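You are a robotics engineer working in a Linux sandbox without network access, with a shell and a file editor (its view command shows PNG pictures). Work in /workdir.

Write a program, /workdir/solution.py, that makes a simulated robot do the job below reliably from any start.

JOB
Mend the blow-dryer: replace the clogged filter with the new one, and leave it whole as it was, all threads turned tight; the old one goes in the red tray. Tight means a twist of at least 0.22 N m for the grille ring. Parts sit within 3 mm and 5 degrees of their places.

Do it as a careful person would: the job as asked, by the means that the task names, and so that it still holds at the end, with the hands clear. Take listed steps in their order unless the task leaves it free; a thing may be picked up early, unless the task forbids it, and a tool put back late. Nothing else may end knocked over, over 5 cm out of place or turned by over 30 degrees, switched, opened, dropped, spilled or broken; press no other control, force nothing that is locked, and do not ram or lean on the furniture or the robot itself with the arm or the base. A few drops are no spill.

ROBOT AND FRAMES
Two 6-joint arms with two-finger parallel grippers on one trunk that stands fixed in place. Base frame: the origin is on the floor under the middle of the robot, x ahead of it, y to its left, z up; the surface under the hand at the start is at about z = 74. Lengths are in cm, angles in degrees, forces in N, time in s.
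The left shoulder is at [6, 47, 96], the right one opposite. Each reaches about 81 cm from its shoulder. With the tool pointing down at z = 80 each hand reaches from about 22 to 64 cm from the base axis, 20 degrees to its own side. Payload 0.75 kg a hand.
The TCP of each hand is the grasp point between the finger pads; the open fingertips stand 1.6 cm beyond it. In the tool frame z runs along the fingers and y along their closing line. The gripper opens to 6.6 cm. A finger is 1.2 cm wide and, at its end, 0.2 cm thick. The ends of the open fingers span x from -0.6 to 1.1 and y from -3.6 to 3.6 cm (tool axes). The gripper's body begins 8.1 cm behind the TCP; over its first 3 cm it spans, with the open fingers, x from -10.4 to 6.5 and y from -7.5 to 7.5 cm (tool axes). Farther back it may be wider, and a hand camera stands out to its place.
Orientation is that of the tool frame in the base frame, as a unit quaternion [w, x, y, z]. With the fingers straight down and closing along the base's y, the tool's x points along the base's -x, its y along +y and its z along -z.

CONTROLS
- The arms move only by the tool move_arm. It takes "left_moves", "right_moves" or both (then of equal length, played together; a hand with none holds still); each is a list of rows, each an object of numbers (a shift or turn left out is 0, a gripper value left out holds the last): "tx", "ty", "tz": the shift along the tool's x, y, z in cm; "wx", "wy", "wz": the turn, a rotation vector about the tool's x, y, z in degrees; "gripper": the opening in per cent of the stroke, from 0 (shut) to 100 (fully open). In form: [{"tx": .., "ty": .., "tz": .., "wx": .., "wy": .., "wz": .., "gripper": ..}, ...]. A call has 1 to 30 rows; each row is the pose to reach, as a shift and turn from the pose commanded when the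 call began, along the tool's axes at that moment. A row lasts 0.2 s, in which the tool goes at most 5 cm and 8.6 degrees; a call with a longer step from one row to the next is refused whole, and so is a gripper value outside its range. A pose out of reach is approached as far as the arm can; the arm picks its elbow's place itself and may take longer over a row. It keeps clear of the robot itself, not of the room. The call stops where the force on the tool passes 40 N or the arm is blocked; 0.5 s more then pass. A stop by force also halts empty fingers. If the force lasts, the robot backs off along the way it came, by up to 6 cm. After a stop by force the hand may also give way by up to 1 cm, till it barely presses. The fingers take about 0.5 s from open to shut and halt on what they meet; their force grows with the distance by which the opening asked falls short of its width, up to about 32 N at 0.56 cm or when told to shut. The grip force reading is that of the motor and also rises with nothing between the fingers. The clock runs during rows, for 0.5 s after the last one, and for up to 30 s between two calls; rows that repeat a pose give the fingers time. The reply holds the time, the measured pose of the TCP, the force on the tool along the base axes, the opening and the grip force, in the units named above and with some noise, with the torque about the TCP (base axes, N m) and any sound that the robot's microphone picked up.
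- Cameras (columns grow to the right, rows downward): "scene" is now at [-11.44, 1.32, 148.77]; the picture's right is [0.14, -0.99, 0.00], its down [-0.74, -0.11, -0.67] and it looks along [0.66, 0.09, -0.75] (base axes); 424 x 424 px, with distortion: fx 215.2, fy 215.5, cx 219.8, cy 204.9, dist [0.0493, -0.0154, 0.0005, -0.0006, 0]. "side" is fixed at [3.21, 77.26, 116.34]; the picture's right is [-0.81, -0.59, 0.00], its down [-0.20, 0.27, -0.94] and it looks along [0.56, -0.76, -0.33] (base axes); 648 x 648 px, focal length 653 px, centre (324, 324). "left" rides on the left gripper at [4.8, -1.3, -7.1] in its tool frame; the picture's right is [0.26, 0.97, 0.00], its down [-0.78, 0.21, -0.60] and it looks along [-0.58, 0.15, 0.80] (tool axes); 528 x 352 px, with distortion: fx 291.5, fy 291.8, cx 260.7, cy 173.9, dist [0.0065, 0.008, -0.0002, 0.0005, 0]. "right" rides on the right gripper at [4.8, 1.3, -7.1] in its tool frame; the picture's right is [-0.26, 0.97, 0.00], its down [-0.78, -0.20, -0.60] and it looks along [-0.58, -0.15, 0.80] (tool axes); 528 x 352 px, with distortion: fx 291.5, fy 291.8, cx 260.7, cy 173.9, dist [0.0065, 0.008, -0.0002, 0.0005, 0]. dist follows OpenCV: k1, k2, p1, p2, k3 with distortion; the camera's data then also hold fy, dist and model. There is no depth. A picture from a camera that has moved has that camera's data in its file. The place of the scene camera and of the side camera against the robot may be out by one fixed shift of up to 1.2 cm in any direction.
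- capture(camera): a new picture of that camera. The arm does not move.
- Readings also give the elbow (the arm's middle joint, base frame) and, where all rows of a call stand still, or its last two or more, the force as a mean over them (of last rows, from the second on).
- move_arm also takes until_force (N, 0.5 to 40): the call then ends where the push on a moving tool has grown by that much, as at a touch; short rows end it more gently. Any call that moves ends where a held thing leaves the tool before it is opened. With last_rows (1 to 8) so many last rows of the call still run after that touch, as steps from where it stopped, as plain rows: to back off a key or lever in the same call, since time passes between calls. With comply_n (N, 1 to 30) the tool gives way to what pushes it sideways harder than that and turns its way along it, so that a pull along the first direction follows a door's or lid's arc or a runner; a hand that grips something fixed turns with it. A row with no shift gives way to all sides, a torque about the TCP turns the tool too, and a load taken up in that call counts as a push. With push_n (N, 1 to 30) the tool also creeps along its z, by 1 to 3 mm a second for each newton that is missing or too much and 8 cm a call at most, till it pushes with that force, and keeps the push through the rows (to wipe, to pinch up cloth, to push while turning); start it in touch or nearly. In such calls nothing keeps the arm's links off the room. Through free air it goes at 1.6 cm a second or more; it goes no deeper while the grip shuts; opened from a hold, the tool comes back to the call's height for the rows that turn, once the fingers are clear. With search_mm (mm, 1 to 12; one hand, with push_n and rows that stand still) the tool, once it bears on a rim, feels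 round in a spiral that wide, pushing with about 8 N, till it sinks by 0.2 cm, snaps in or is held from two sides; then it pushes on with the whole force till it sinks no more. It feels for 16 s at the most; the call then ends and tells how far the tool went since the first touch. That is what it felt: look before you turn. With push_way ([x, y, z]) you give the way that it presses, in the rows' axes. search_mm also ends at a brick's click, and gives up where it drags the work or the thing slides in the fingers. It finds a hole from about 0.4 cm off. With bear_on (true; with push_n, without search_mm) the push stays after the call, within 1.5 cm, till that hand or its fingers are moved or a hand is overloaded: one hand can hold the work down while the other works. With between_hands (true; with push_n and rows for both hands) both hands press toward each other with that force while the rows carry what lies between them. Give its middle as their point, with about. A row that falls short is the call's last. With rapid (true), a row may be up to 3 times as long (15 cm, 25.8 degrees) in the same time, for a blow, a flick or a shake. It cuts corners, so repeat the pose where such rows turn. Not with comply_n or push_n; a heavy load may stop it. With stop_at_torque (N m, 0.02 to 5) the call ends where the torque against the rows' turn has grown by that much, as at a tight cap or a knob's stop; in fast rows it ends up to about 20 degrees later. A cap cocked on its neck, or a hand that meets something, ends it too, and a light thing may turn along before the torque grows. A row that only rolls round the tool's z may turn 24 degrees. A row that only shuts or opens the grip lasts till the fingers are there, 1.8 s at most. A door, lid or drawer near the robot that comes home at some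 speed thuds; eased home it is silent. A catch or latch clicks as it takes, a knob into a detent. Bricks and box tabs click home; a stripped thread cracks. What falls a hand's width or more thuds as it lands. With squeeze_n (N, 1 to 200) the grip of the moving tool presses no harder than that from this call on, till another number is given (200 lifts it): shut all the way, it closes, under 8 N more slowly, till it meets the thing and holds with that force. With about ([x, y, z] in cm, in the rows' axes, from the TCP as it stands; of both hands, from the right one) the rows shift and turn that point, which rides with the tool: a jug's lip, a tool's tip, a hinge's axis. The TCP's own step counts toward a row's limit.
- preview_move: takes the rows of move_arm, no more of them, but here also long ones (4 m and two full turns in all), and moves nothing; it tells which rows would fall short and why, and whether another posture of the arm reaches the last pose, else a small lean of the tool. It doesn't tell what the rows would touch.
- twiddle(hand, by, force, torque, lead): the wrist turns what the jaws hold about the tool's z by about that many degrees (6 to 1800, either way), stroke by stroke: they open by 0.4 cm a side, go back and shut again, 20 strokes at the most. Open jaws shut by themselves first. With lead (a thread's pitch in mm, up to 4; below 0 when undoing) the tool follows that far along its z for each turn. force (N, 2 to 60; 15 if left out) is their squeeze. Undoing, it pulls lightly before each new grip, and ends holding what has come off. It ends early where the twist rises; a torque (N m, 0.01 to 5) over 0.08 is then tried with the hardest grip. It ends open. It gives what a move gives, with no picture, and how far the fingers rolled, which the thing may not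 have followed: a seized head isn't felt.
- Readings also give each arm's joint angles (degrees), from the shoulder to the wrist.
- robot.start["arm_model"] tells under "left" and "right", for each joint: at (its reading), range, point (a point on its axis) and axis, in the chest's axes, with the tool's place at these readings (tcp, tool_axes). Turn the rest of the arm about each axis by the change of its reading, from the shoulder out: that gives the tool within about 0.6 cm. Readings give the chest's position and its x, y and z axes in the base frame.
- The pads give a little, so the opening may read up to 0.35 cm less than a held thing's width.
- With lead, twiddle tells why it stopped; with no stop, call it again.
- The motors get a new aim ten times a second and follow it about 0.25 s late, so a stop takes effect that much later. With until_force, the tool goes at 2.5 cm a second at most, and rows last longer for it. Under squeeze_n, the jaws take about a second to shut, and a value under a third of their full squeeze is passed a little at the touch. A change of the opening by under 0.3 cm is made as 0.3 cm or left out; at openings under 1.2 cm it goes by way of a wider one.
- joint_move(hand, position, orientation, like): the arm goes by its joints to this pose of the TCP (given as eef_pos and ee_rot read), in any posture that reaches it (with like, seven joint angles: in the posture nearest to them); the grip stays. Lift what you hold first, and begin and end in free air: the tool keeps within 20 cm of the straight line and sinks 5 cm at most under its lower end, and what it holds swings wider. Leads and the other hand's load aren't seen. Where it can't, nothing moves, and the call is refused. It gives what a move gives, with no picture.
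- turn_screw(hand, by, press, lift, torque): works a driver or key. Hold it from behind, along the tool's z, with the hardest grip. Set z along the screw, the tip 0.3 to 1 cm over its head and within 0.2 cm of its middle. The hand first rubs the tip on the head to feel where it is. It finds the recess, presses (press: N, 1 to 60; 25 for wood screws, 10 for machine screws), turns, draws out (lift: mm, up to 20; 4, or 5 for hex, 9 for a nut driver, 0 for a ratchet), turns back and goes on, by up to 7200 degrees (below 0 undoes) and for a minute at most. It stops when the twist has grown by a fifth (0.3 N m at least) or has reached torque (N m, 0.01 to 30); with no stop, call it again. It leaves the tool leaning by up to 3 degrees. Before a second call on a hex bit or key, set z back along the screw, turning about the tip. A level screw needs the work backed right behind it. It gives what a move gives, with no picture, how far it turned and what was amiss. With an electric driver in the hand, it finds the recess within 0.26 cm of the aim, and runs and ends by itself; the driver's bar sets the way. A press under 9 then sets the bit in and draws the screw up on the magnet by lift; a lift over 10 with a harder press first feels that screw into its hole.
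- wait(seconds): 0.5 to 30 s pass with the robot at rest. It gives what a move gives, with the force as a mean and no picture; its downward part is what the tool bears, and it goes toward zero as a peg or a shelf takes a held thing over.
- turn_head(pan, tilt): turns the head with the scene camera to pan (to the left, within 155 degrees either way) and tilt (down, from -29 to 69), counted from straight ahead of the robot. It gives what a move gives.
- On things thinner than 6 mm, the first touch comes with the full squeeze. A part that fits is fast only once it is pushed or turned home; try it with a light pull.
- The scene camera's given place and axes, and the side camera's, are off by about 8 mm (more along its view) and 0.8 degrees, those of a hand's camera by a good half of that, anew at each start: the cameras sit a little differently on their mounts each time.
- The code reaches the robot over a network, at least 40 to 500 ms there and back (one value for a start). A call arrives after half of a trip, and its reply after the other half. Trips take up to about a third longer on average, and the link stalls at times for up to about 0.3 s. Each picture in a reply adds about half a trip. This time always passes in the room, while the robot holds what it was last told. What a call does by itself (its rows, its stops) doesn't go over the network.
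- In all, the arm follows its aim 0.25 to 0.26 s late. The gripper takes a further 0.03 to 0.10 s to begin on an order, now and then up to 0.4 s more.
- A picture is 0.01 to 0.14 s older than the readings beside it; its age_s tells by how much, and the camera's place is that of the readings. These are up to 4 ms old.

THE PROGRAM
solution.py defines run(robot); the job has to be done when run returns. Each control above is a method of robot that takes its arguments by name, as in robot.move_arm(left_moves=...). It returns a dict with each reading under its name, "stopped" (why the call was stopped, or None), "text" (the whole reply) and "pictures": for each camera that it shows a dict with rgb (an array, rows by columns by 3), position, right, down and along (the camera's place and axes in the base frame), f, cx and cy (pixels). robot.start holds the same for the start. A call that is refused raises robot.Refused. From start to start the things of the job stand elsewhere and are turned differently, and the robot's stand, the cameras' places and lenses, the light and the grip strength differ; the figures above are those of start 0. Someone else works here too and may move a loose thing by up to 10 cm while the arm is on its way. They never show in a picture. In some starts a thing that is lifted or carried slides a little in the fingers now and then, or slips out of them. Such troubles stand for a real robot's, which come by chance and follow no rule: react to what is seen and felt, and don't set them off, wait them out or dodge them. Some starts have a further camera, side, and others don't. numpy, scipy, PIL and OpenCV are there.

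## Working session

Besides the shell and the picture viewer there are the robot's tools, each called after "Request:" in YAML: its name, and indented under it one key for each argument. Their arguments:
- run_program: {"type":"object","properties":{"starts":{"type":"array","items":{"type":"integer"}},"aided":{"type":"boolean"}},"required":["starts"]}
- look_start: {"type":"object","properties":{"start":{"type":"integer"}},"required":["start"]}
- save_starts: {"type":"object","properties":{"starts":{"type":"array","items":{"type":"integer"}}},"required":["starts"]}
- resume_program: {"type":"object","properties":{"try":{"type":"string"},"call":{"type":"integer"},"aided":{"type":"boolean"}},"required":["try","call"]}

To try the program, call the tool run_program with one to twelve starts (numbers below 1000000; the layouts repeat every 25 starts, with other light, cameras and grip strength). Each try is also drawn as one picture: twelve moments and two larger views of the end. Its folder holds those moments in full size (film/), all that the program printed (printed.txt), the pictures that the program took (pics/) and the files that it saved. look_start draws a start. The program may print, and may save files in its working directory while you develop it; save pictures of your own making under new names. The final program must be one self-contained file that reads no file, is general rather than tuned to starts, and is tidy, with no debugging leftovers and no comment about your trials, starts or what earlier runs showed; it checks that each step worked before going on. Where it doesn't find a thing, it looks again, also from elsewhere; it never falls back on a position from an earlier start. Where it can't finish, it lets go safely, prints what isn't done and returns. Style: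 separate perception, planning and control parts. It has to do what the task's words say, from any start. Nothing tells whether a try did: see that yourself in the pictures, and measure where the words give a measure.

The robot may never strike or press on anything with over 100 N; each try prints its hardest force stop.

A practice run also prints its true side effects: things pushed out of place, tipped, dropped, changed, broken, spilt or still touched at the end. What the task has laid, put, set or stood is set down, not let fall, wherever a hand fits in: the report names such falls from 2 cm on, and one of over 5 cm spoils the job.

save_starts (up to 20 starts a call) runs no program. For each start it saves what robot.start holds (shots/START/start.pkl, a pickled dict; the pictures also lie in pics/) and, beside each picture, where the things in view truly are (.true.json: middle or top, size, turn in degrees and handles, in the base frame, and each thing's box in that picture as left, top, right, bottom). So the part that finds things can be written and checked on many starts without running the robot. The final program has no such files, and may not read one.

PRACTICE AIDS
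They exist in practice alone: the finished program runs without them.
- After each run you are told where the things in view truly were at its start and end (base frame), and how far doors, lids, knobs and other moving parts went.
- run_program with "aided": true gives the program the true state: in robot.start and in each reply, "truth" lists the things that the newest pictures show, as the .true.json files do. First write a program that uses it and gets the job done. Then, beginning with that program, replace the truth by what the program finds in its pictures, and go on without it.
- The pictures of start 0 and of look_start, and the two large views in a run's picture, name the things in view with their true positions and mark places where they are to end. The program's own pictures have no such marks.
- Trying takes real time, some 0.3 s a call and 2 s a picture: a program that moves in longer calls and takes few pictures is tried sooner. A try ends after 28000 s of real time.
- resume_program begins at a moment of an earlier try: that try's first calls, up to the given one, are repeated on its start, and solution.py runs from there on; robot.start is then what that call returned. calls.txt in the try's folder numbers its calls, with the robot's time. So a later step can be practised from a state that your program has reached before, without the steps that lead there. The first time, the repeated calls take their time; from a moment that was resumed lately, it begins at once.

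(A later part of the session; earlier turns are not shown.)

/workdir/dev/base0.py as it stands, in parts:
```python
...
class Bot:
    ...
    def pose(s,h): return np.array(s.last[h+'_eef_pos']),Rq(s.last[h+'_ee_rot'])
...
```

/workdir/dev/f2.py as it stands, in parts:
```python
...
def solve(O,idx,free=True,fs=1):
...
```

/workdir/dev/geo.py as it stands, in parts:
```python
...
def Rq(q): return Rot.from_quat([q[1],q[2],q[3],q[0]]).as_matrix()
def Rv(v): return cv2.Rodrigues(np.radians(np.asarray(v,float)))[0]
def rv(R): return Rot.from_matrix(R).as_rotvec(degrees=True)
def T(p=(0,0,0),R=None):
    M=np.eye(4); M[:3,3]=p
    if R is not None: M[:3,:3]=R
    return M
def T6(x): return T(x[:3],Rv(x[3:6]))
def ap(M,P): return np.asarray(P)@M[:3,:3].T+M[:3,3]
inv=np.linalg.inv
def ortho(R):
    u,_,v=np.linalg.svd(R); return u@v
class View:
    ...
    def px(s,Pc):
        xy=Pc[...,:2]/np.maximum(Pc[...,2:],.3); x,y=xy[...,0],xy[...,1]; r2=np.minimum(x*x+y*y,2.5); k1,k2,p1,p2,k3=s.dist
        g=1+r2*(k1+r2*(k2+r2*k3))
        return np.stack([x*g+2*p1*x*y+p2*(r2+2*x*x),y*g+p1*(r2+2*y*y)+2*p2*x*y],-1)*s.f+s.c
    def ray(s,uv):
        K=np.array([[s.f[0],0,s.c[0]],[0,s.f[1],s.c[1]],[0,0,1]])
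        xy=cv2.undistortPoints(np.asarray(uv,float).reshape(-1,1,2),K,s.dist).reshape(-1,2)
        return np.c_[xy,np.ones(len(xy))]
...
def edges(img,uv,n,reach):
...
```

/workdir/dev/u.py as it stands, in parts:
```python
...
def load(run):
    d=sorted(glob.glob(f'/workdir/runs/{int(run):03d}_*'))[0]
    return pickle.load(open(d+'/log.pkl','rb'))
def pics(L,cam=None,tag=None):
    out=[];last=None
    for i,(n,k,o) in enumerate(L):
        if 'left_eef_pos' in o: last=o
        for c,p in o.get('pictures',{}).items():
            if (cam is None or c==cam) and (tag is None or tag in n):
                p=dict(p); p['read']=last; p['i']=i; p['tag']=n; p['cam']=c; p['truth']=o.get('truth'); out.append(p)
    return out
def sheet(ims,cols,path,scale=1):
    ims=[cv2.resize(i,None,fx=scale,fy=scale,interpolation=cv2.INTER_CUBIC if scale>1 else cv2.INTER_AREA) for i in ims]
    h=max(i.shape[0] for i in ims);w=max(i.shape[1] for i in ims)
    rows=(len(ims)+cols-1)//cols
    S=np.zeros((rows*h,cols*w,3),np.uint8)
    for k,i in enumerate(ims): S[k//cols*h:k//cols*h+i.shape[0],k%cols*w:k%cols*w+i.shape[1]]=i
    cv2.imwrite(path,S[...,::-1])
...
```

```bash
cd /workdir; cat >> dev/geo.py <<'E'
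NOM={'left':T([4.81,-1.28,-7.06],Rv([-31.132,-23.981,72.427])),'right':T([4.81,1.28,-7.06],Rv([-25.647,-33.379,100.798]))}
def circle(r,z,n=48):
    a=np.arange(n)*2*np.pi/n; return np.c_[r*np.cos(a),r*np.sin(a),np.full(n,z)]
def lathe(prof,n=96): return np.vstack([circle(r,z,n) for r,z in prof])
def rect(x0,x1,y0,y1,z): return np.array([[x0,y0,z],[x1,y0,z],[x1,y1,z],[x0,y1,z]],float)
def box(x0,x1,y0,y1,z0,z1): return np.vstack([rect(x0,x1,y0,y1,z0),rect(x0,x1,y0,y1,z1)])
def hull_idx(Pc):
    xy=Pc[:,:2]/np.maximum(Pc[:,2:],.3); return cv2.convexHull((xy*300).astype(np.float32),returnPoints=False).ravel()
def spread(v,Pc,idx,gap=4):
    uv=v.px(Pc[idx]); L=np.minimum(np.linalg.norm(np.roll(uv,-1,0)-uv,axis=1),800); c=np.r_[0,np.cumsum(L)]
    s=np.arange(gap/2,c[-1],gap); k=np.searchsorted(c,s,'right')-1
    return idx[k],np.roll(idx,-1)[k],((s-c[k])/L[k])[:,None]
FING=dict(A=[.881,-.01,1.6],B=[-.096,-.01,1.6],C=[-1.916,.493,-3.5],D=[.881,.22,1.6],E=[1.522,1.518,-1.5])
def finger_lines(w):
    out=[]
    for s in (-1,1):
        for a,b,n in (('E','D',14),('A','B',6),('B','C',18)):
            t=np.linspace(.15 if n==6 else .04,.85 if n==6 else .96,n)[:,None]; a=np.array(FING[a]);b=np.array(FING[b])
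            P=(a+(b-a)*t+[0,w/2,0])*[1,s,1]; out.append(np.c_[P,np.tile((b-a)*[1,s,1]*s,(n,1))])
    o=np.vstack(out); return o[:,:3],o[:,3:]
BLADE=np.array([FING['A'],FING['B'],FING['D'],[-2.8,.74,-6],[-2.8,3,-6],[2.1,.55,-4.2],[2.1,2.7,-4.2],[2.1,.7,-6],[2.1,3,-6]])
KNUCKLE=np.array([[x,y,z] for x,z in ((2,-3.6),(3.1,-4.5),(3.4,-5.2),(3.4,-6.2),(1,-6.2)) for y in (.55,2.8)])
def finger_mask(v,M,w,grow=7):
    m=np.zeros((v.h,v.w),np.uint8)
    for s in (-1,1):
        for B in (BLADE,KNUCKLE):
            Pc=ap(inv(M),(B+[0,w/2,0])*[1,s,1]); uv=Pc[:,:2]/np.maximum(Pc[:,2:],.1)*v.f+v.c
            cv2.fillConvexPoly(m,cv2.convexHull(np.round(uv).astype(np.int32)),1)
    return cv2.dilate(m,np.ones((2*grow+1,2*grow+1),np.uint8))
def prj(v,M,P,D):
    Mi=inv(M); uv=v.px(ap(Mi,P)); t=v.px(ap(Mi,P+1e-3*D))-uv; t/=np.linalg.norm(t,axis=1)[:,None]+1e-12
    return uv,t[:,::-1]*[1,-1]
def mount(h,x): return T(NOM[h][:3,3]+x[:3],Rv(x[3:])@NOM[h][:3,:3])
def gn(res,x,x0,sig,scale,it=3,noise=1.):
    for i in range(it):
        r=res(x); J=np.stack([(res(x+1e-4*e)-r)/1e-4 for e in np.eye(len(x))],1); w=1/(1+(r/scale)**2)**2/noise**2
        H=J.T@(J*w[:,None])+np.diag(1/np.square(sig)); x=x-np.linalg.solve(H,J.T@(w*r)+(x-x0)/np.square(sig))
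    return x,H,res(x)
def fit_mount(h,VW):
    v,w=VW[0]; gr=np.stack(np.meshgrid(*[np.arange(-1.1,1.11,.1)]*3),-1).reshape(-1,3)
    P,D=finger_lines(w); uv,n=prj(v,NOM[h],P,D); I=cv2.GaussianBlur(np.log(v.img.mean(2)+15),(0,0),2)
    U=v.px((P[None]-NOM[h][:3,3]-gr[:,None])@NOM[h][:3,:3])
    f=lambda U: cv2.remap(I,U[...,0].astype(np.float32),U[...,1].astype(np.float32),1,borderMode=cv2.BORDER_REPLICATE)
    sc=abs(np.clip(f(U+3*n)-f(U-3*n),-.7,.7).mean(1)); x=np.r_[gr[sc.argmax()],0,0,0]
    for reach in (8,4,2,2):
        O=[]
        for v,w in VW:
            P,D=finger_lines(w); uv,n=prj(v,mount(h,x),P,D); d,st=edges(np.log(v.img+15)*60 if reach>3 else v.img,uv,n,reach)
            ok=(st>8)&(uv[:,0]>4)&(uv[:,0]<v.w-5)&(uv[:,1]<v.h-5); O.append((v,P[ok],(uv+n*d[:,None])[ok],n[ok]))
        x,H,r=gn(lambda x:np.concatenate([((v.px(ap(inv(mount(h,x)),P))-q)*n).sum(1) for v,P,q,n in O]),x,0,[.4,.4,.4,.4,.4,.4],reach/2,noise=.2)
    return x,np.sqrt(np.diag(inv(H))),np.median(abs(r))
def sample(v,pose,layers,mask=None,gap=4):
    """layers: top first; each (points, loops, use_outline)"""
    m=np.zeros((v.h,v.w),np.uint8) if mask is None else mask.copy(); m[:3]=m[-3:]=1; m[:,:3]=m[:,-3:]=1
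    out=[];Pi=inv(pose);base=0
    for li,(P,loops,outline) in enumerate(layers):
        Pc=ap(Pi,P); hi=hull_idx(Pc)
        for idx in ([hi] if outline else [])+list(loops):
            a,b,t=spread(v,Pc,np.asarray(idx),gap); uv=v.px(Pc[a]*(1-t)+Pc[b]*t); ij=np.clip(np.round(uv),0,[v.w-1,v.h-1]).astype(int); ok=m[ij[:,1],ij[:,0]]==0
            out.append(np.c_[a+base,b+base,t,np.full(len(a),li)][ok])
        a,b,t=spread(v,Pc,hi,3); poly=np.round(v.px(Pc[a]*(1-t)+Pc[b]*t)).astype(np.int32)
        if len(poly)>2: cv2.fillPoly(m,[poly],1); cv2.polylines(m,[poly],True,1,4)
        base+=len(P)
    o=np.vstack(out); return o[:,0].astype(int),o[:,1].astype(int),o[:,2:3],o[:,3].astype(int)
def allpts(layers): return np.vstack([l[0] for l in layers])
SP=dict(pa=4.4,py0=-14.8,py1=5.0,pz=.8,ba=3.7,by=3.7,bz=3.5,qa=2.5,qy0=-12.5,qy1=-10.85,cz=11.1,ci=1.63,hx=1.5,hz=10.,hh=1.8,hr=1.2,hy=-13.8,r0=2.33,r1=3.02,z1=8.,r2=3.4,z2=11.,r3=3.35,z3=12.7,rr=3.,rz=15.1,gr=2.,gz=16.3)
def station(e):
    g=lambda *a:[e[k] for k in a]
    pa,py0,py1,pz,ba,by,bz,qa,qy0,qy1,cz,ci,hx,hz,hh,hr,hy=g(*'pa py0 py1 pz ba by bz qa qy0 qy1 cz ci hx hz hh hr hy'.split())
    c=circle(hr,0,48)+1e-6; sec=np.c_[c[:,0]+np.sign(c[:,0])*(hx-hr),np.zeros(48),hz+c[:,1]+np.sign(c[:,1])*(hh-hr)]
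    top=[np.arange(4,8)]
    return [(lathe([(e['gr'],e['gz']),(e['gr'],e['rz'])]),[],1),(lathe([(e['rr'],e['rz']-.05),(e['rr'],e['rz']-1.35)]),[],1),
      (lathe([(3.,13.3),g('r3','z3'),g('r2','z2')]),[],0),
      (box(-qa,-ci,qy0,qy1,8.2,cz),top,0),(box(ci,qa,qy0,qy1,8.2,cz),top,0),
      (np.vstack([sec+[0,-3.,0],sec+[0,hy,0]]),[],1),
      (box(-qa,qa,qy0,qy1,pz,8.2),[],0),
      (box(-ba,ba,-by,by,pz,bz),top,0),(box(-pa,pa,py0,py1,0,pz),[],1)][:2]+[
      (lathe([(3.,13.3),g('r3','z3'),g('r2','z2'),g('r1','z1'),(e['r0'],3.5)]),[],1),
      (box(-qa,-ci,qy0,qy1,8.2,cz),top,0),(box(ci,qa,qy0,qy1,8.2,cz),top,0),
      (np.vstack([sec+[0,-2.,0],sec+[0,hy,0]]),[],1),
      (box(-qa,qa,qy0,qy1,pz,8.2),[],0),
      (box(-ba,ba,-by,by,pz,bz),top,0),(box(-pa,pa,py0,py1,0,pz),[],1)]
def pert(pose,x,pivot): 
    R=Rv(x[3:6]); return T(pivot+x[:3]-R@pivot,R)@pose
def measure(v,pose,layers,mask,reach):
    a,b,t,li=sample(v,pose,layers,mask); A=allpts(layers); P=A[a]*(1-t)+A[b]*t; uv,n=prj(v,pose,P,A[b]-A[a]); d,st=edges(v.img,uv,n,reach); ok=st>5
    return a[ok],b[ok],t[ok],P[ok],(uv+n*d[:,None])[ok],n[ok],li[ok]
def coarse(v,pose,layers,mask,rng=40):
    a,b,t,li=sample(v,pose,layers,mask); A=allpts(layers); P=A[a]*(1-t)+A[b]*t; uv,n=prj(v,pose,P,A[b]-A[a])
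    I=cv2.GaussianBlur(v.img,(0,0),2); gr=np.stack(np.meshgrid(*[np.arange(-rng,rng+1,2.)]*2),-1).reshape(-1,1,2); U=uv[None]+gr
    f=lambda U,I=I: cv2.remap(I,U[...,0].astype(np.float32),U[...,1].astype(np.float32),1,borderMode=cv2.BORDER_REPLICATE)
    g=np.minimum(np.linalg.norm(f(U+n)-f(U-n),axis=2),25)
    if mask is not None: g=np.where(f(U,mask)>0,8,g)
    s=gr[g.mean(1).argmax(),0]; c=uv.mean(0); r0,r1=v.ray([c,c+s]); r0/=np.linalg.norm(r0); r1/=np.linalg.norm(r1)
    return pose@T(R=Rv(np.degrees(np.cross(r1,r0))))
def track(v,pose,layers,mask,sig=(1,1,1,4,4,4),reaches=(8,6,4,3,2,2),pivot=np.array([0,0,15.])):
    x=np.zeros(6)
    for reach in reaches:
        a,b,t,P,q,n,li=measure(v,pert(pose,x,pivot),layers,mask,reach)
        x,H,r=gn(lambda x:((v.px(ap(inv(pert(pose,x,pivot)),P))-q)*n).sum(1),x,0,sig,reach*.6)
    return pert(pose,x,pivot),np.sqrt(np.diag(inv(H))),(abs(r)<.7).mean()
def draw(v,pose,layers,mask,s=2):
    a,b,t,li=sample(v,pose,layers,mask); A=allpts(layers); uv=v.px(ap(inv(pose),A[a]*(1-t)+A[b]*t)); I=v.rgb.copy()
    if mask is not None: I[...,2]=np.where(mask>0,np.minimum(I[...,2].astype(int)+50,255),I[...,2])
    I=cv2.resize(I,None,fx=s,fy=s,interpolation=cv2.INTER_CUBIC)
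    for p in uv: cv2.circle(I,tuple(np.floor((p+.5)*s).astype(int)),1,(255,0,0),-1)
    return I
E
cat > dev/s2.py <<'E'
import sys; sys.path.insert(0,'dev')
from u import *; from geo import *
np.set_printoptions(precision=2,suppress=True,linewidth=170)
L=load(3); P=pics(L,'left','view'); O=T([48.1,20,74])
x,sd,r=fit_mount('left',[(View(p),p['read']['left_gripper_width']) for p in pics(L,'left','grip')[:3]]); print(x,sd,r); M=mount('left',x)
lay=station(SP); ims=[]
for p in P:
    v=View(p); tool=v.pose@inv(NOM['left']); mask=finger_mask(v,M,6.59); pose=coarse(v,inv(O)@tool@M,lay,mask); pose,sd,q=track(v,pose,lay,mask)
    tt=O@pose@inv(M); print(tool[:3,3],tt[:3,3]-tool[:3,3],rv(tt[:3,:3]@tool[:3,:3].T),sd,round(q,2),p['read']['left_joint angles']); ims.append(draw(v,pose,lay,mask,1.5))
ims=[ims[i] for i in (0,1,3,5)]
for p in pics(L,'left','grip')[2:4]:
    v=View(p); ims.append(draw(v,inv(O)@v.pose,lay,finger_mask(v,M,p['read']['left_gripper_width']),1.5))
sheet(ims,2,'tmp/a.png')
E
time python3 dev/s2.py
```

```text
[ 0.4  -0.51 -0.46 -0.13 -0.03  0.44] [0.   0.01 0.   0.02 0.03 0.02] 0.0559714555977881
[ 38.08  19.82 102.43] [0.56 0.01 0.03] [-1.47  2.19 -1.91] [0.05 0.02 0.07 0.11 0.17 0.17] 0.65 [40.3, 12.0, 0.0, 81.2, 0.1, 86.8, 40.3]
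[43.34 20.   98.39] [ 0.21  0.03 -0.04] [-1.49  1.29 -1.83] [0.02 0.01 0.04 0.08 0.09 0.11] 0.58 [35.9, 20.8, 0.0, 76.1, 0.1, 82.9, 35.9]
[48.32 19.99 98.46] [-0.11  0.03  0.05] [-1.62 -0.   -1.52] [0.01 0.01 0.03 0.12 0.27 0.13] 0.77 [32.5, 30.0, 0.0, 61.1, 0.4, 88.9, 32.4]
[48.09 19.99 94.33] [0.01 0.03 0.02] [-1.53  0.39 -1.31] [0.01 0.01 0.02 0.09 0.14 0.09] 0.68 [32.7, 30.5, 0.0, 68.2, 0.0, 81.4, 32.6]
[48.15 19.95 94.42] [ 0.02 -0.07 -0.04] [-1.4   0.75 -1.35] [0.01 0.01 0.02 0.06 0.09 0.13] 0.69 [32.7, 30.7, 0.0, 67.7, 0.0, 81.8, -12.8]
[48.15 20.11 94.08] [-0.04 -0.11 -0.02] [-1.41  0.69 -1.48] [0.01 0.01 0.02 0.11 0.08 0.1 ] 0.63 [32.5, 30.7, 0.0, 68.3, 0.0, 81.3, -57.5]
[48.23 19.87 94.28] [-0.03  0.04  0.03] [-1.56 -0.06 -1.48] [0.01 0.01 0.02 0.09 0.2  0.11] 0.59 [32.7, 30.6, 0.0, 68.1, 0.0, 81.0, 32.9]
[48.13 20.   94.55] [ 0.    0.28 -0.04] [-3.01  0.43 -0.9 ] [0.01 0.01 0.02 0.25 0.06 0.18] 0.8 [32.7, 30.5, 0.0, 67.7, 0.0, 82.1, 77.7]
[48.13 20.07 94.15] [-0.07  0.16  0.04] [-1.55  0.88 -2.85] [0.01 0.01 0.02 0.22 0.09 0.35] 0.69 [32.6, 30.4, 0.0, 68.6, -0.1, 80.9, 122.9]
[48.33 20.07 94.69] [-0.05  0.04  0.04] [-1.51  0.   -1.41] [0.01 0.01 0.02 0.09 0.21 0.11] 0.65 [32.6, 30.3, 0.0, 67.9, -0.3, 81.4, 32.5]
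real	0m1.162s
user	0m1.256s
sys	0m0.156s
```

View /workdir/tmp/a.png

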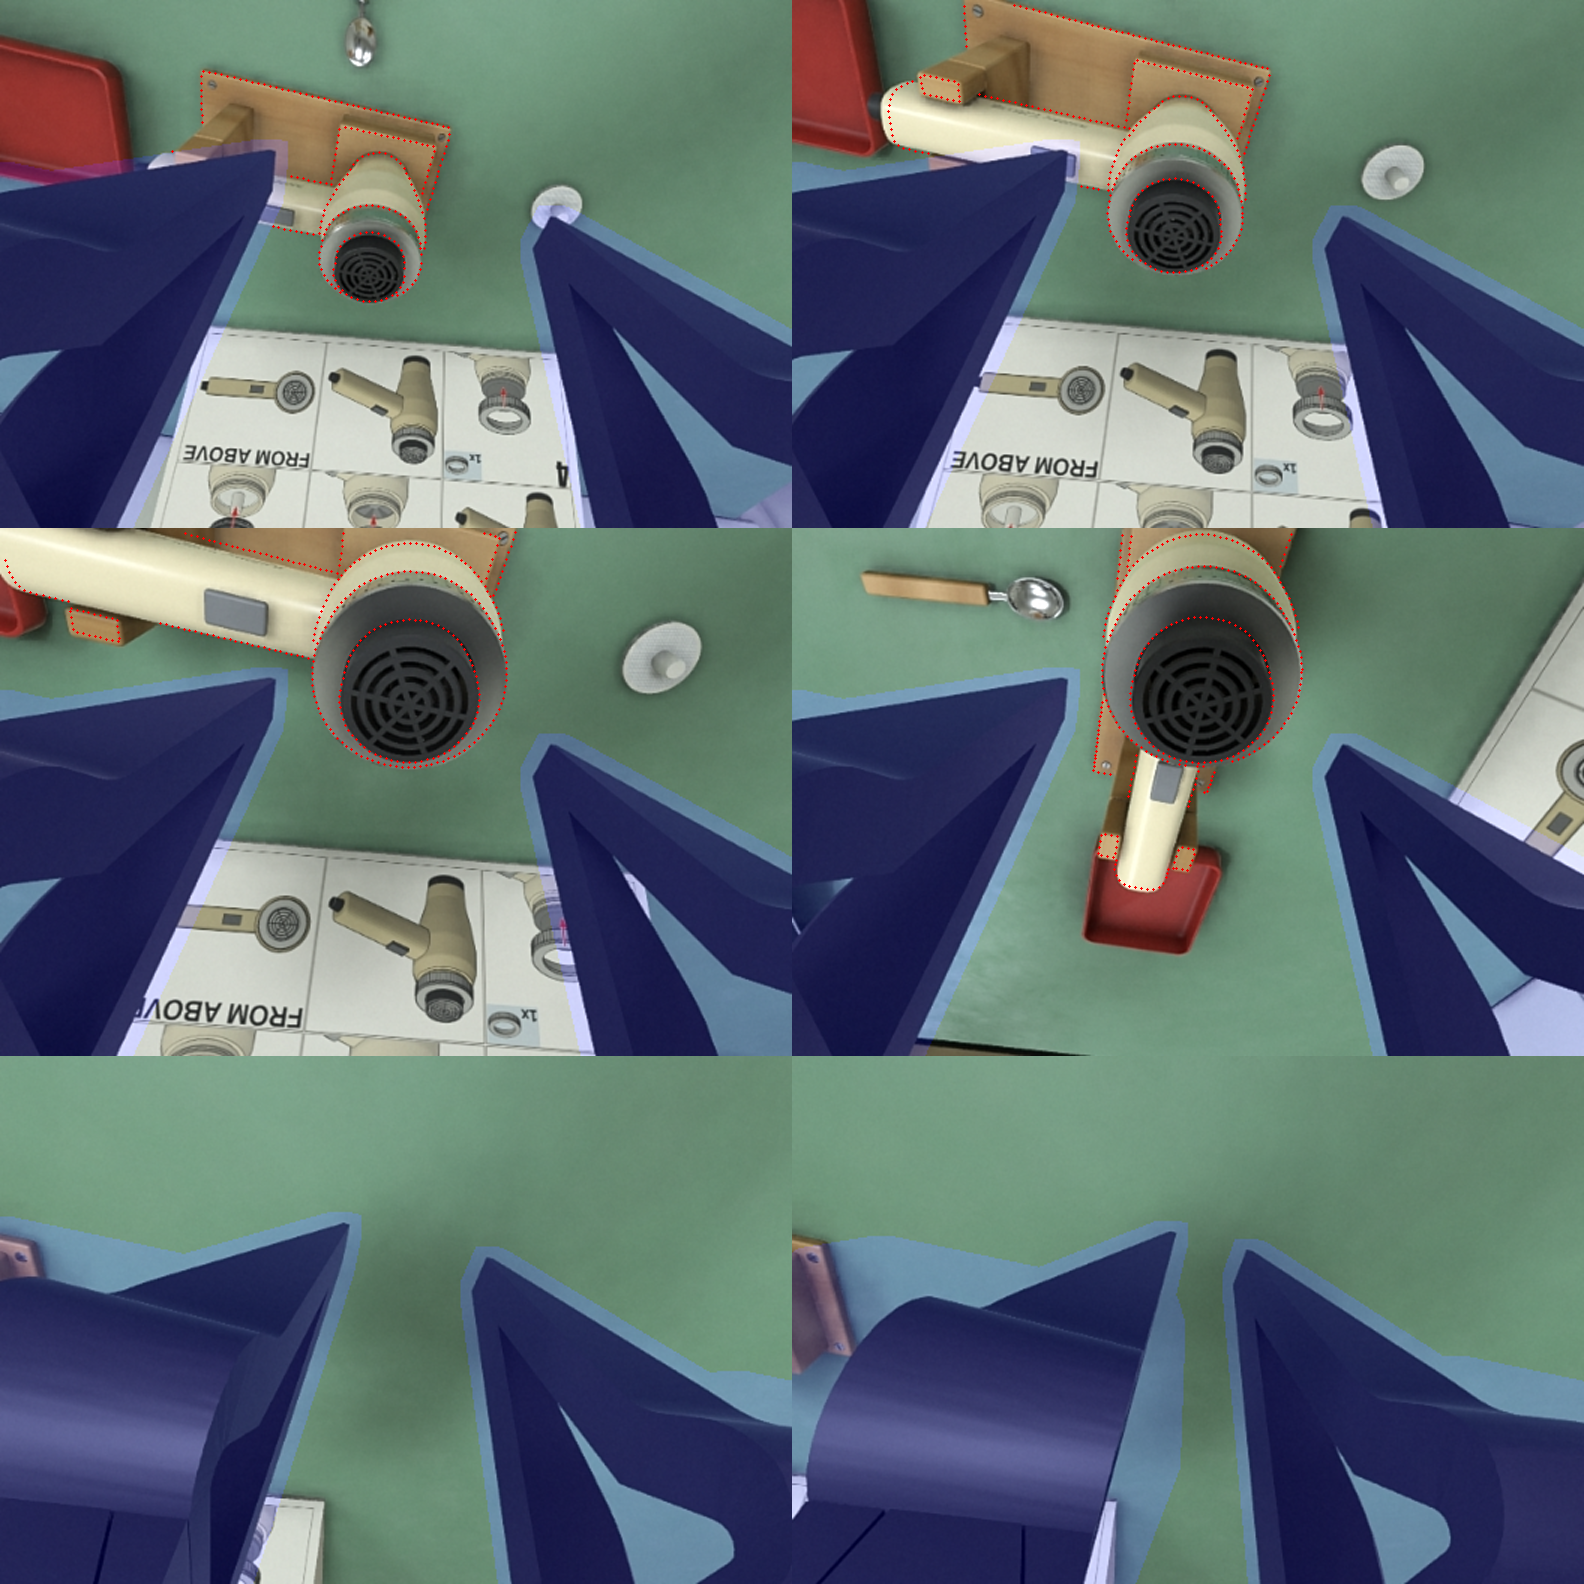

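```bash
cd /workdir; python3 - <<'E'
s=open('dev/geo.py').read()
s=s.replace("((2,-3.6),(3.1,-4.5),(3.4,-5.2),(3.4,-6.2),(1,-6.2)) for y in (.55,2.8)","((2,-3.8),(2.9,-4.6),(3.25,-5.3),(3.25,-6.2),(1,-6.2)) for y in (.65,2.4)").replace("[2.1,.55,-4.2],[2.1,2.7,-4.2],[2.1,.7,-6],[2.1,3,-6]","[2.0,.53,-3.8],[2.0,2.48,-3.8],[2.0,.7,-6],[2.0,2.5,-6]")
s+='''
def bundle(items,build,e,free,reaches=(4,3,2,2,1.5),pivot=np.array([0,0,15.])):
    """items: [v,pose,mask,key]"""
    for reach in reaches:
        O=[measure(v,pose,build(e,k),mask,reach) for v,pose,mask,k in items]
        for it in range(3):
            A={k:allpts(build(e,k)) for k in set(i[3] for i in items)}
            dA={k:[allpts(build({**e,f:e[f]+1e-3},k)) for f in free] for k in A}
            Hs=np.eye(len(free))*4; gs=np.zeros(len(free)); keep=[]; R=[]
            for (v,pose,mask,k),(a,b,t,P,q,n,li) in zip(items,O):
                f=lambda A,pose:((v.px(ap(inv(pose),A[a]*(1-t)+A[b]*t))-q)*n).sum(1)
                r=f(A[k],pose); Jm=np.stack([(f(d,pose)-r)/1e-3 for d in dA[k]],1); Jp=np.stack([(f(A[k],pert(pose,1e-4*u,pivot))-r)/1e-4 for u in np.eye(6)],1)
                w=1/(1+(r/(.5*reach))**2)**2; Hp=inv(Jp.T@(Jp*w[:,None])+np.eye(6)*.5); C=Jm.T@(Jp*w[:,None]); gp=Jp.T@(w*r)
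                Hs+=Jm.T@(Jm*w[:,None])-C@Hp@C.T; gs+=Jm.T@(w*r)-C@Hp@gp; keep.append((Hp,C,gp)); R.append(r)
            dm=-np.linalg.solve(Hs,gs)
            for f_,d in zip(free,dm): e[f_]+=d
            for i,(Hp,C,gp) in zip(items,keep): i[1]=pert(i[1],-Hp@(gp+C.T@dm),pivot)
        print(reach,np.median(abs(np.concatenate(R))))
    print({k:round(float(e[k]),3) for k in e}); print(dict(zip(free,np.sqrt(np.diag(inv(Hs))).round(3).tolist())))
    return R
'''
open('dev/geo.py','w').write(s)
E
cat > dev/s3.py <<'E'
import sys,json; sys.path.insert(0,'dev')
from u import *; from geo import *
np.set_printoptions(precision=2,suppress=True,linewidth=170)
L=load(3); P=pics(L,'left','view'); O=T([48.1,20,74])
x,sd,r=fit_mount('left',[(View(p),p['read']['left_gripper_width']) for p in pics(L,'left','grip')[:3]]); M=mount('left',x)
lay=station(SP); items=[]
for p in P:
    v=View(p); tool=v.pose@inv(NOM['left']); mask=finger_mask(v,M,6.59); pose=pert(inv(O)@tool@M,np.array([0,0,0,-1.5,.5,-1.5]),(inv(O)@tool)[:3,3]);pose=coarse(v,pose,lay,mask); pose,sd,q=track(v,pose,lay,mask); items.append([v,pose,mask,0])
for s in range(25):
    d=pickle.load(open(f'shots/{s}/start.pkl','rb')); Tt={t['name']:t for f in glob.glob(f'shots/{s}/pics/*.true.json') for t in json.load(open(f))['things']}; Os=T(Tt['grille ring']['centre'][:2]+[74])
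    v=View(d['pictures']['side']); pose=coarse(v,inv(Os)@v.pose,lay,None); pose,sd,q=track(v,pose,lay,None,sig=(2,2,2,1,1,1),reaches=(4,3,2,2))
    if q>.5: items.append([v,pose,None,0])
print(len(items))
e=dict(SP); R=bundle(items,lambda e,k:station(e),e,[k for k in e if k not in ('gz','rz')])
for (v,pose,mask,k),r,p in zip(items,R,P):
    tool=v.pose@inv(NOM['left']);tt=O@pose@inv(M); print(tool[:3,3],tt[:3,3]-tool[:3,3],rv(tt[:3,:3]@tool[:3,:3].T),(abs(r)<.7).mean().round(2),p['read']['left_joint angles'],p['read']['left_wrist_torque'])
lay=station(e)
sheet([draw(v,pose,lay,mask,3)[:600,200:1100] for v,pose,mask,k in items[1:4:2]]+[draw(v,pose,lay,mask,3)[850:1500,600:1500] for v,pose,mask,k in items[10:15:4]],2,'tmp/a.png')
E
time python3 dev/s3.py
```

```text
34
4 0.41974191194726707
3 0.373611604137685
2 0.2830242523972222
2 0.2432948238564553
1.5 0.211360359225537
{'pa': 4.448, 'py0': -14.962, 'py1': 4.941, 'pz': 0.741, 'ba': 3.806, 'by': 3.783, 'bz': 3.471, 'qa': 2.554, 'qy0': -12.791, 'qy1': -10.856, 'cz': 11.113, 'ci': 1.55, 'hx': 1.361, 'hz': 10.042, 'hh': 1.673, 'hr': 0.969, 'hy': -14.304, 'r0': 2.28, 'r1': 3.383, 'z1': 9.169, 'r2': 3.42, 'z2': 9.86, 'r3': 3.404, 'z3': 12.015, 'rr': 3.041, 'rz': 15.1, 'gr': 2.006, 'gz': 16.3}
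{'pa': 0.01, 'py0': 0.026, 'py1': 0.014, 'pz': 0.021, 'ba': 0.008, 'by': 0.009, 'bz': 0.009, 'qa': 0.012, 'qy0': 0.026, 'qy1': 0.023, 'cz': 0.013, 'ci': 0.011, 'hx': 0.01, 'hz': 0.011, 'hh': 0.021, 'hr': 0.055, 'hy': 0.028, 'r0': 0.011, 'r1': 0.013, 'z1': 0.102, 'r2': 0.008, 'z2': 0.272, 'r3': 0.009, 'z3': 0.071, 'rr': 0.006, 'gr': 0.005}
[ 38.08  19.82 102.43] [0.31 0.04 0.18] [-1.65  1.91 -1.93] 0.83 [40.3, 12.0, 0.0, 81.2, 0.1, 86.8, 40.3] [-0.02, -0.08, 0.0]
[43.34 20.   98.39] [0.1  0.04 0.11] [-1.67  1.23 -1.7 ] 0.89 [35.9, 20.8, 0.0, 76.1, 0.1, 82.9, 35.9] [0.08, 0.14, -0.03]
[48.32 19.99 98.46] [-0.05  0.    0.14] [-1.59  0.6  -1.69] 0.84 [32.5, 30.0, 0.0, 61.1, 0.4, 88.9, 32.4] [-0.05, -0.1, 0.02]
[48.09 19.99 94.33] [-0.01  0.02  0.12] [-1.68  0.78 -1.58] 0.83 [32.7, 30.5, 0.0, 68.2, 0.0, 81.4, 32.6] [0.1, 0.13, -0.02]
[48.15 19.95 94.42] [-0.06 -0.    0.1 ] [-1.7   0.63 -1.51] 0.88 [32.7, 30.7, 0.0, 67.7, 0.0, 81.8, -12.8] [-0.04, -0.11, 0.0]
[48.15 20.11 94.08] [-0.07 -0.01  0.12] [-1.61  0.73 -1.43] 0.86 [32.5, 30.7, 0.0, 68.3, 0.0, 81.3, -57.5] [-0.06, -0.14, -0.01]
[48.23 19.87 94.28] [-0.01  0.03  0.13] [-1.66  0.72 -1.56] 0.84 [32.7, 30.6, 0.0, 68.1, 0.0, 81.0, 32.9] [0.06, 0.06, 0.01]
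[48.13 20.   94.55] [-0.01  0.15  0.09] [-2.17  0.61 -1.95] 0.84 [32.7, 30.5, 0.0, 67.7, 0.0, 82.1, 77.7] [0.02, 0.11, -0.03]
[48.13 20.07 94.15] [-0.05  0.12  0.17] [-1.75  0.83 -1.16] 0.81 [32.6, 30.4, 0.0, 68.6, -0.1, 80.9, 122.9] [0.1, 0.1, 0.01]
[48.33 20.07 94.69] [-0.03  0.03  0.12] [-1.61  0.63 -1.57] 0.81 [32.6, 30.3, 0.0, 67.9, -0.3, 81.4, 32.5] [-0.11, -0.05, 0.01]
real	0m3.741s
user	0m3.892s
sys	0m0.164s
```

View /workdir/tmp/a.png

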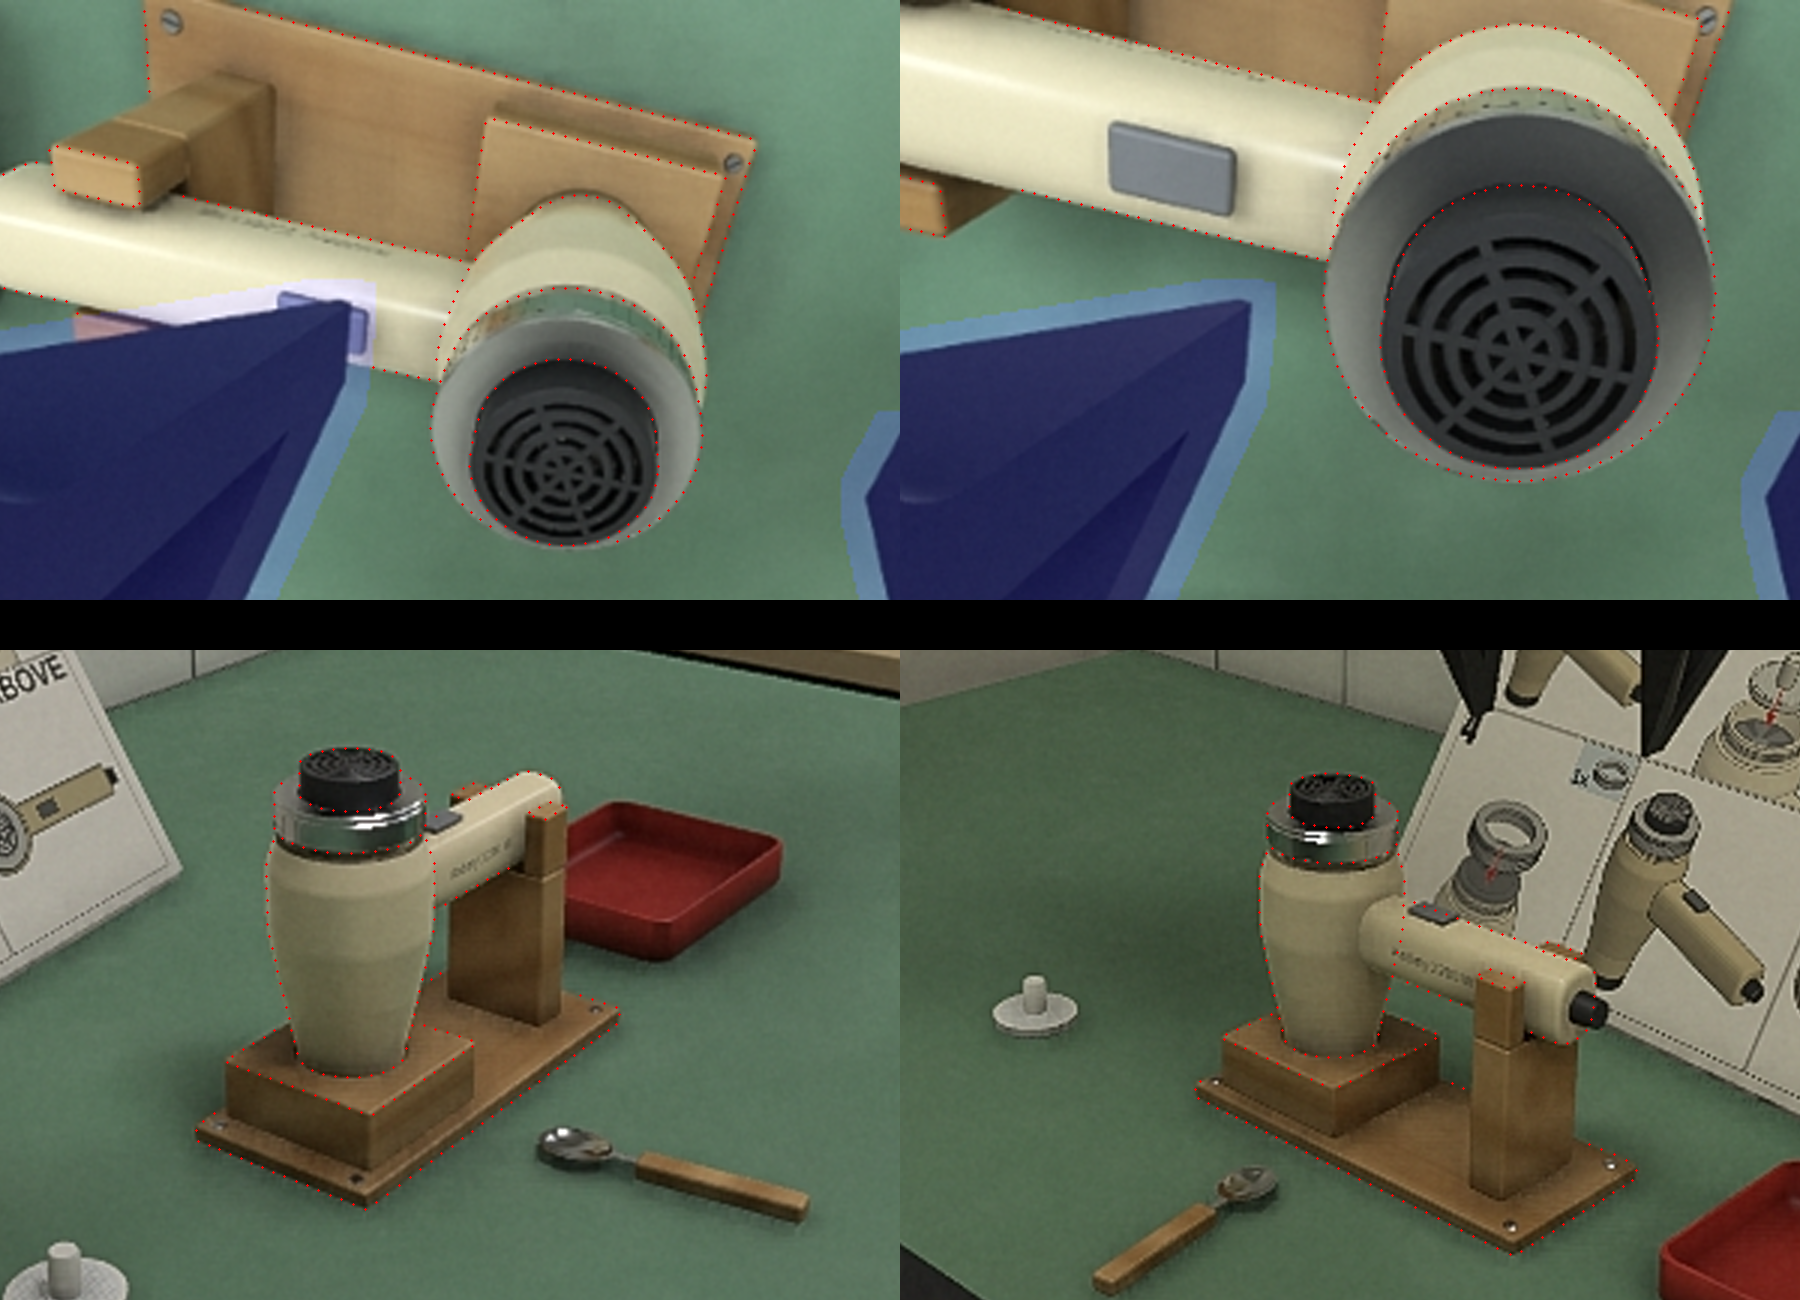

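```bash
cd /workdir; python3 - <<'E'
s=open('dev/geo.py').read()
s=s.replace("def station(e):","SP.update({'pa': 4.448, 'py0': -14.962, 'py1': 4.941, 'pz': 0.741, 'ba': 3.8, 'by': 3.79, 'bz': 3.471, 'qa': 2.554, 'qy0': -12.791, 'qy1': -10.856, 'cz': 11.113, 'ci': 1.55, 'hx': 1.361, 'hz': 10.042, 'hh': 1.673, 'hr': 0.969, 'hy': -14.304, 'r0': 2.28, 'r1': 3.383, 'z1': 9.169, 'r2': 3.42, 'z2': 9.86, 'r3': 3.404, 'z3': 12.015, 'rr': 3.03, 'rz': 15.1, 'gr': 2.0, 'gz': 16.3})\ndef station(e):")
s+='''
class Kin:
    IDX=[0,1,3,4,5,6]
    def __init__(s,start,h):
        m=start['arm_model'][h]; s.at=np.array(m['at'])[s.IDX]; c=np.array(start['chest position'])
        s.pt=np.array(m['point'])[s.IDX]+c; s.ax=np.array(m['axis'])[s.IDX]; s.ax/=np.linalg.norm(s.ax,axis=1)[:,None]; s.tool=T(m['tcp']+c,ortho(np.array(m['tool_axes']).T)); s.h=h
    def fk(s,q,jac=False):
        M=np.eye(4); pts=[];axs=[]
        for p,a,d in zip(s.pt,s.ax,q-s.at):
            pts.append(ap(M,p)); axs.append(M[:3,:3]@a); R=Rv(a*d); M=M@T(p-R@p,R)
        M=M@s.tool
        if not jac: return M
        pts=np.array(pts);axs=np.array(axs)
        return M,np.vstack([np.radians(np.cross(axs,M[:3,3]-pts)).T,axs.T]),pts
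    def ik(s,M,q):
        for i in range(30):
            C,J,_=s.fk(q,True); e=np.r_[M[:3,3]-C[:3,3],rv(M[:3,:3]@C[:3,:3].T)]
            if abs(e).max()<1e-5: break
            d=np.linalg.solve(J.T@J+1e-6*np.eye(6),J.T@e); q=q+d*min(1,20/abs(d).max())
        return q
    def read(s,o):
        q=np.array(o[s.h+'_joint angles'])[s.IDX]; C,J,pts=s.fk(q,True)
        e=np.r_[(o[s.h+'_eef_pos']-C[:3,3])/.007,rv(Rq(o[s.h+'_ee_rot'])@C[:3,:3].T)/.04,np.zeros(6)]
        return q+np.linalg.lstsq(np.vstack([J[:3]/.007,J[3:]/.04,np.eye(6)/.03]),e,rcond=None)[0]
def rowT(r): return T6(np.array([r.get(k,0) for k in ('tx','ty','tz','wx','wy','wz')]))
'''
open('dev/geo.py','w').write(s)
E
cat > dev/j1.py <<'E'
import sys,json; sys.path.insert(0,'dev')
from u import *; from geo import *
np.set_printoptions(precision=2,suppress=True,linewidth=170,sign=' ',floatmode='fixed')
L=load(3); K=Kin(L[0][2],'left'); qc=K.read(L[0][2]); C=K.fk(qc); q0=qc
for n,k,o in L[1:]:
    if not n.startswith('move'): continue
    C=C@rowT(k['left_moves'][-1]); q1=K.ik(C,qc); q=K.read(o); print(np.clip(q1-qc,-9,9),np.clip(q-q0,-9,9),q-q1,K.fk(q)[:3,3]-o['left_eef_pos']); qc=q1;q0=q
E
python3 dev/j1.py
```

```text
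[ 0.00  0.00  0.00  0.00  0.00  0.00] [-0.02 -0.02  0.05  0.00 -0.02  0.03] [-0.02 -0.02  0.05  0.00 -0.02  0.03] [-0.00  0.00 -0.00]
[-8.62 -0.95  9.00  0.01 -9.00 -8.62] [-8.60 -1.38  9.00  0.08 -9.00 -8.83] [-0.01 -0.45 -0.62  0.08  0.59 -0.17] [ 0.00 -0.00  0.00]
[ 0.01  0.49  0.59 -0.08 -0.50  0.28] [-0.17  0.27  0.98  0.06 -1.28 -0.09] [-0.18 -0.67 -0.22  0.22 -0.19 -0.55] [ 0.00  0.00 -0.00]
[ 0.00  0.00  0.00  0.00  0.00  0.00] [ 0.07  0.12  0.06 -0.03  0.03  0.52] [-0.11 -0.55 -0.16  0.19 -0.16 -0.04] [-0.00  0.00 -0.00]
[ 0.00  0.00  0.00  0.00  0.00  0.00] [ 0.00  0.11  0.06  0.00 -0.04  0.00] [-0.10 -0.44 -0.10  0.20 -0.20 -0.03] [ 0.00  0.00  0.00]
[ 0.00  0.00  0.00  0.00  0.00  0.00] [ 0.01  0.07 -0.01  0.01  0.03  0.00] [-0.09 -0.37 -0.12  0.21 -0.17 -0.03] [ 0.00  0.00 -0.00]
[ 0.00  0.00  0.00  0.00  0.00  0.00] [-0.00  0.03 -0.01  0.00  0.02 -0.00] [-0.09 -0.34 -0.13  0.21 -0.15 -0.03] [-0.00  0.00 -0.00]
[ 0.00  0.00  0.00  0.00  0.00  0.00] [ 0.07  0.01  0.03 -0.05 -0.00  0.10] [-0.02 -0.33 -0.10  0.15 -0.16  0.07] [ 0.00  0.00 -0.00]
[ 0.00  0.00  0.00  0.00  0.00  0.00] [ 0.10  0.02  0.02 -0.19 -0.08  0.20] [ 0.07 -0.30 -0.08 -0.03 -0.23  0.27] [ 0.00  0.00 -0.00]
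[ 9.00  9.00 -9.00  0.36  9.00  9.00] [ 9.00  9.00 -9.00  0.20  9.00  9.00] [-0.49 -0.43  0.56 -0.20 -0.54 -0.17] [-0.00  0.00  0.00]
[ 0.57  0.21 -0.75 -0.05  0.43  0.46] [ 0.72  0.45 -1.20 -0.01  0.81  0.67] [-0.34 -0.20  0.11 -0.15 -0.16  0.03] [ 0.00 -0.00 -0.00]
[ 9.00  9.00 -9.00  0.01  3.82  9.00] [ 9.00  9.00 -9.00  0.12  3.68  9.00] [-0.10 -0.59  0.73 -0.05 -0.30 -0.20] [-0.01 -0.00  0.00]
[-0.16  0.34 -0.52 -0.24  0.08  0.31] [ 0.14  0.48 -0.74 -0.72  0.18  0.62] [ 0.21 -0.45  0.51 -0.53 -0.19  0.11] [-0.00  0.00 -0.00]
[-0.35 -0.15  0.25  0.57 -0.13 -0.39] [-0.10  0.04 -0.05  0.59  0.00 -0.11] [ 0.46 -0.26  0.21 -0.51 -0.05  0.38] [-0.00  0.00  0.00]
[-4.19  8.56 -4.88 -0.01 -3.64 -4.23] [-4.38  8.45 -4.83  0.00 -3.08 -4.39] [ 0.28 -0.38  0.26 -0.50  0.51  0.22] [-0.00  0.00 -0.00]
[ 0.09  0.05  0.02  0.01 -0.64  0.09] [-0.07  0.25 -0.25  0.26 -0.73 -0.06] [ 0.11 -0.17 -0.01 -0.25  0.41  0.07] [ 0.00 -0.00  0.01]
[ 0.22 -0.13  0.13 -0.38  0.26  0.15] [-0.00  0.00 -0.04 -0.23 -0.03  0.07] [-0.11 -0.04 -0.19 -0.11  0.12 -0.01] [-0.00 -0.00 -0.00]
[-3.16  8.89 -9.00 -0.13  5.62 -3.25] [-2.84  8.46 -9.00 -0.30  4.98 -3.02] [ 0.22 -0.48  0.83 -0.28 -0.52  0.22] [ 0.00 -0.00  0.00]
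[-0.34  0.54 -1.20  0.22  0.80 -0.23] [-0.30  0.79 -1.68 -0.00  0.96 -0.26] [ 0.25 -0.23  0.35 -0.51 -0.35  0.19] [-0.01  0.01 -0.00]
[-0.05 -0.36  0.66  0.25 -0.33 -0.06] [-0.26  0.03 -0.07  0.60  0.01 -0.23] [ 0.05  0.16 -0.38 -0.16 -0.01  0.03] [-0.01  0.00  0.00]
[ 0.25  0.42  7.04 -0.41 -7.47  0.24] [ 0.05  0.29  6.54 -0.64 -6.87  0.10] [-0.15  0.03 -0.88 -0.38  0.59 -0.12] [-0.00 -0.00  0.00]
[ 0.15  0.18  0.43  0.32 -0.54  0.10] [ 0.05  0.15  0.41  0.24 -0.54  0.01] [-0.25 -0.00 -0.91 -0.47  0.59 -0.21] [ 0.00  0.00  0.01]
[ 0.10  0.05 -0.03  0.06  0.07  0.09] [ 0.16  0.00  0.18  0.02 -0.07  0.12] [-0.18 -0.05 -0.69 -0.51  0.45 -0.17] [ 0.01 -0.00 -0.00]
[-0.04  0.07 -0.23 -0.04  0.17 -9.00] [ 0.18  0.04  0.28 -0.01 -0.22 -9.00] [ 0.03 -0.08 -0.18 -0.48  0.06  0.87] [ 0.00  0.00  0.00]
[-0.21  0.01 -0.48 -0.02  0.36 -1.05] [ 0.01  0.08 -0.44 -0.01  0.40 -1.26] [ 0.26 -0.01 -0.14 -0.47  0.11  0.66] [-0.01  0.00 -0.00]
[-0.21 -0.13  0.07 -0.04 -0.16  0.34] [-0.20  0.13 -0.33  0.01  0.23 -0.16] [ 0.27  0.25 -0.55 -0.42  0.50  0.16] [ 0.00  0.00  0.00]
[-0.02 -0.25  0.39 -0.07 -0.38 -9.00] [-0.17  0.03  0.53 -0.02 -0.72 -9.00] [ 0.12  0.53 -0.41 -0.37  0.16  0.42] [ 0.01 -0.00  0.00]
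[ 0.13 -0.21 -0.26 -0.00  0.47 -0.28] [-0.01 -0.01  0.05  0.03 -0.00 -0.41] [-0.02  0.74 -0.09 -0.35 -0.31  0.29] [-0.00  0.00  0.00]
[ 0.17 -0.29 -0.17 -0.09  0.32  0.18] [ 0.01 -0.04  0.04 -0.01  0.21  0.00] [-0.18  0.99  0.12 -0.26 -0.42  0.11] [ 0.01 -0.00  0.00]
[ 0.13 -0.11 -0.45 -0.00  0.33  9.00] [ 0.20 -0.02 -0.44 -0.04  0.68  9.00] [-0.11  1.08  0.13 -0.30 -0.06 -0.13] [ 0.00 -0.00  0.00]
[-0.09 -0.12  0.04  0.11 -0.40  0.23] [-0.00 -0.01 -0.42  0.02  0.21  0.31] [-0.02  1.18 -0.33 -0.39  0.55 -0.06] [ 0.00  0.00 -0.00]
[-0.08 -0.15  0.55  0.07 -0.71 -0.09] [-0.00 -0.03  0.60  0.05 -1.23  0.21] [ 0.06  1.30 -0.28 -0.41  0.04  0.25] [-0.00  0.00  0.00]
[-0.06 -0.16  0.01 -0.05  0.45  9.00] [-0.02 -0.04  0.10  0.14  0.31  9.00] [ 0.10  1.43 -0.19 -0.23 -0.10 -0.08] [-0.00  0.00 -0.00]
[-0.07 -0.10 -0.12 -0.09  0.15  0.28] [-0.02 -0.01  0.01 -0.01  0.01  0.10] [ 0.16  1.52 -0.06 -0.14 -0.24 -0.26] [ 0.00 -0.00 -0.00]
[-0.05 -0.08 -0.16 -0.09  0.17  0.19] [-0.02 -0.05 -0.50 -0.17  0.76  0.34] [ 0.19  1.55 -0.40 -0.21  0.35 -0.11] [-0.00  0.00  0.00]
[-0.02 -0.04  0.36  0.03 -0.60  9.00] [-0.04 -0.03  0.03 -0.04 -0.24  9.00] [ 0.17  1.55 -0.73 -0.29  0.72 -0.16] [ 0.00 -0.00 -0.00]
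[-0.01 -0.03  0.37  0.14 -0.44  0.13] [-0.01 -0.03  0.28 -0.03 -0.60  0.43] [ 0.16  1.55 -0.83 -0.46  0.56  0.13] [ 0.00  0.00 -0.00]
[ 0.05 -0.01  0.13  0.06  0.13 -0.29] [ 0.02 -0.01  0.63 -0.01 -0.34  0.01] [ 0.12  1.54 -0.34 -0.53  0.09  0.42] [ 0.00  0.00  0.00]
[ 0.03  0.06 -0.61  0.10  0.63 -9.00] [-0.06 -0.12 -0.12  0.50  0.52 -9.00] [ 0.04  1.37  0.15 -0.13 -0.03  0.41] [-0.00  0.00  0.00]
[ 0.12  0.11 -0.36 -0.45 -0.01  0.07] [ 0.01 -0.02 -0.63 -0.20  0.16 -0.20] [-0.07  1.23 -0.12  0.11  0.15  0.14] [-0.00  0.00  0.00]
[ 0.10  0.18  0.18 -0.23 -0.08  0.25] [ 0.01 -0.03  0.02 -0.49 -0.14  0.09] [-0.17  1.02 -0.27 -0.15  0.08 -0.02] [-0.00 -0.00 -0.00]
```

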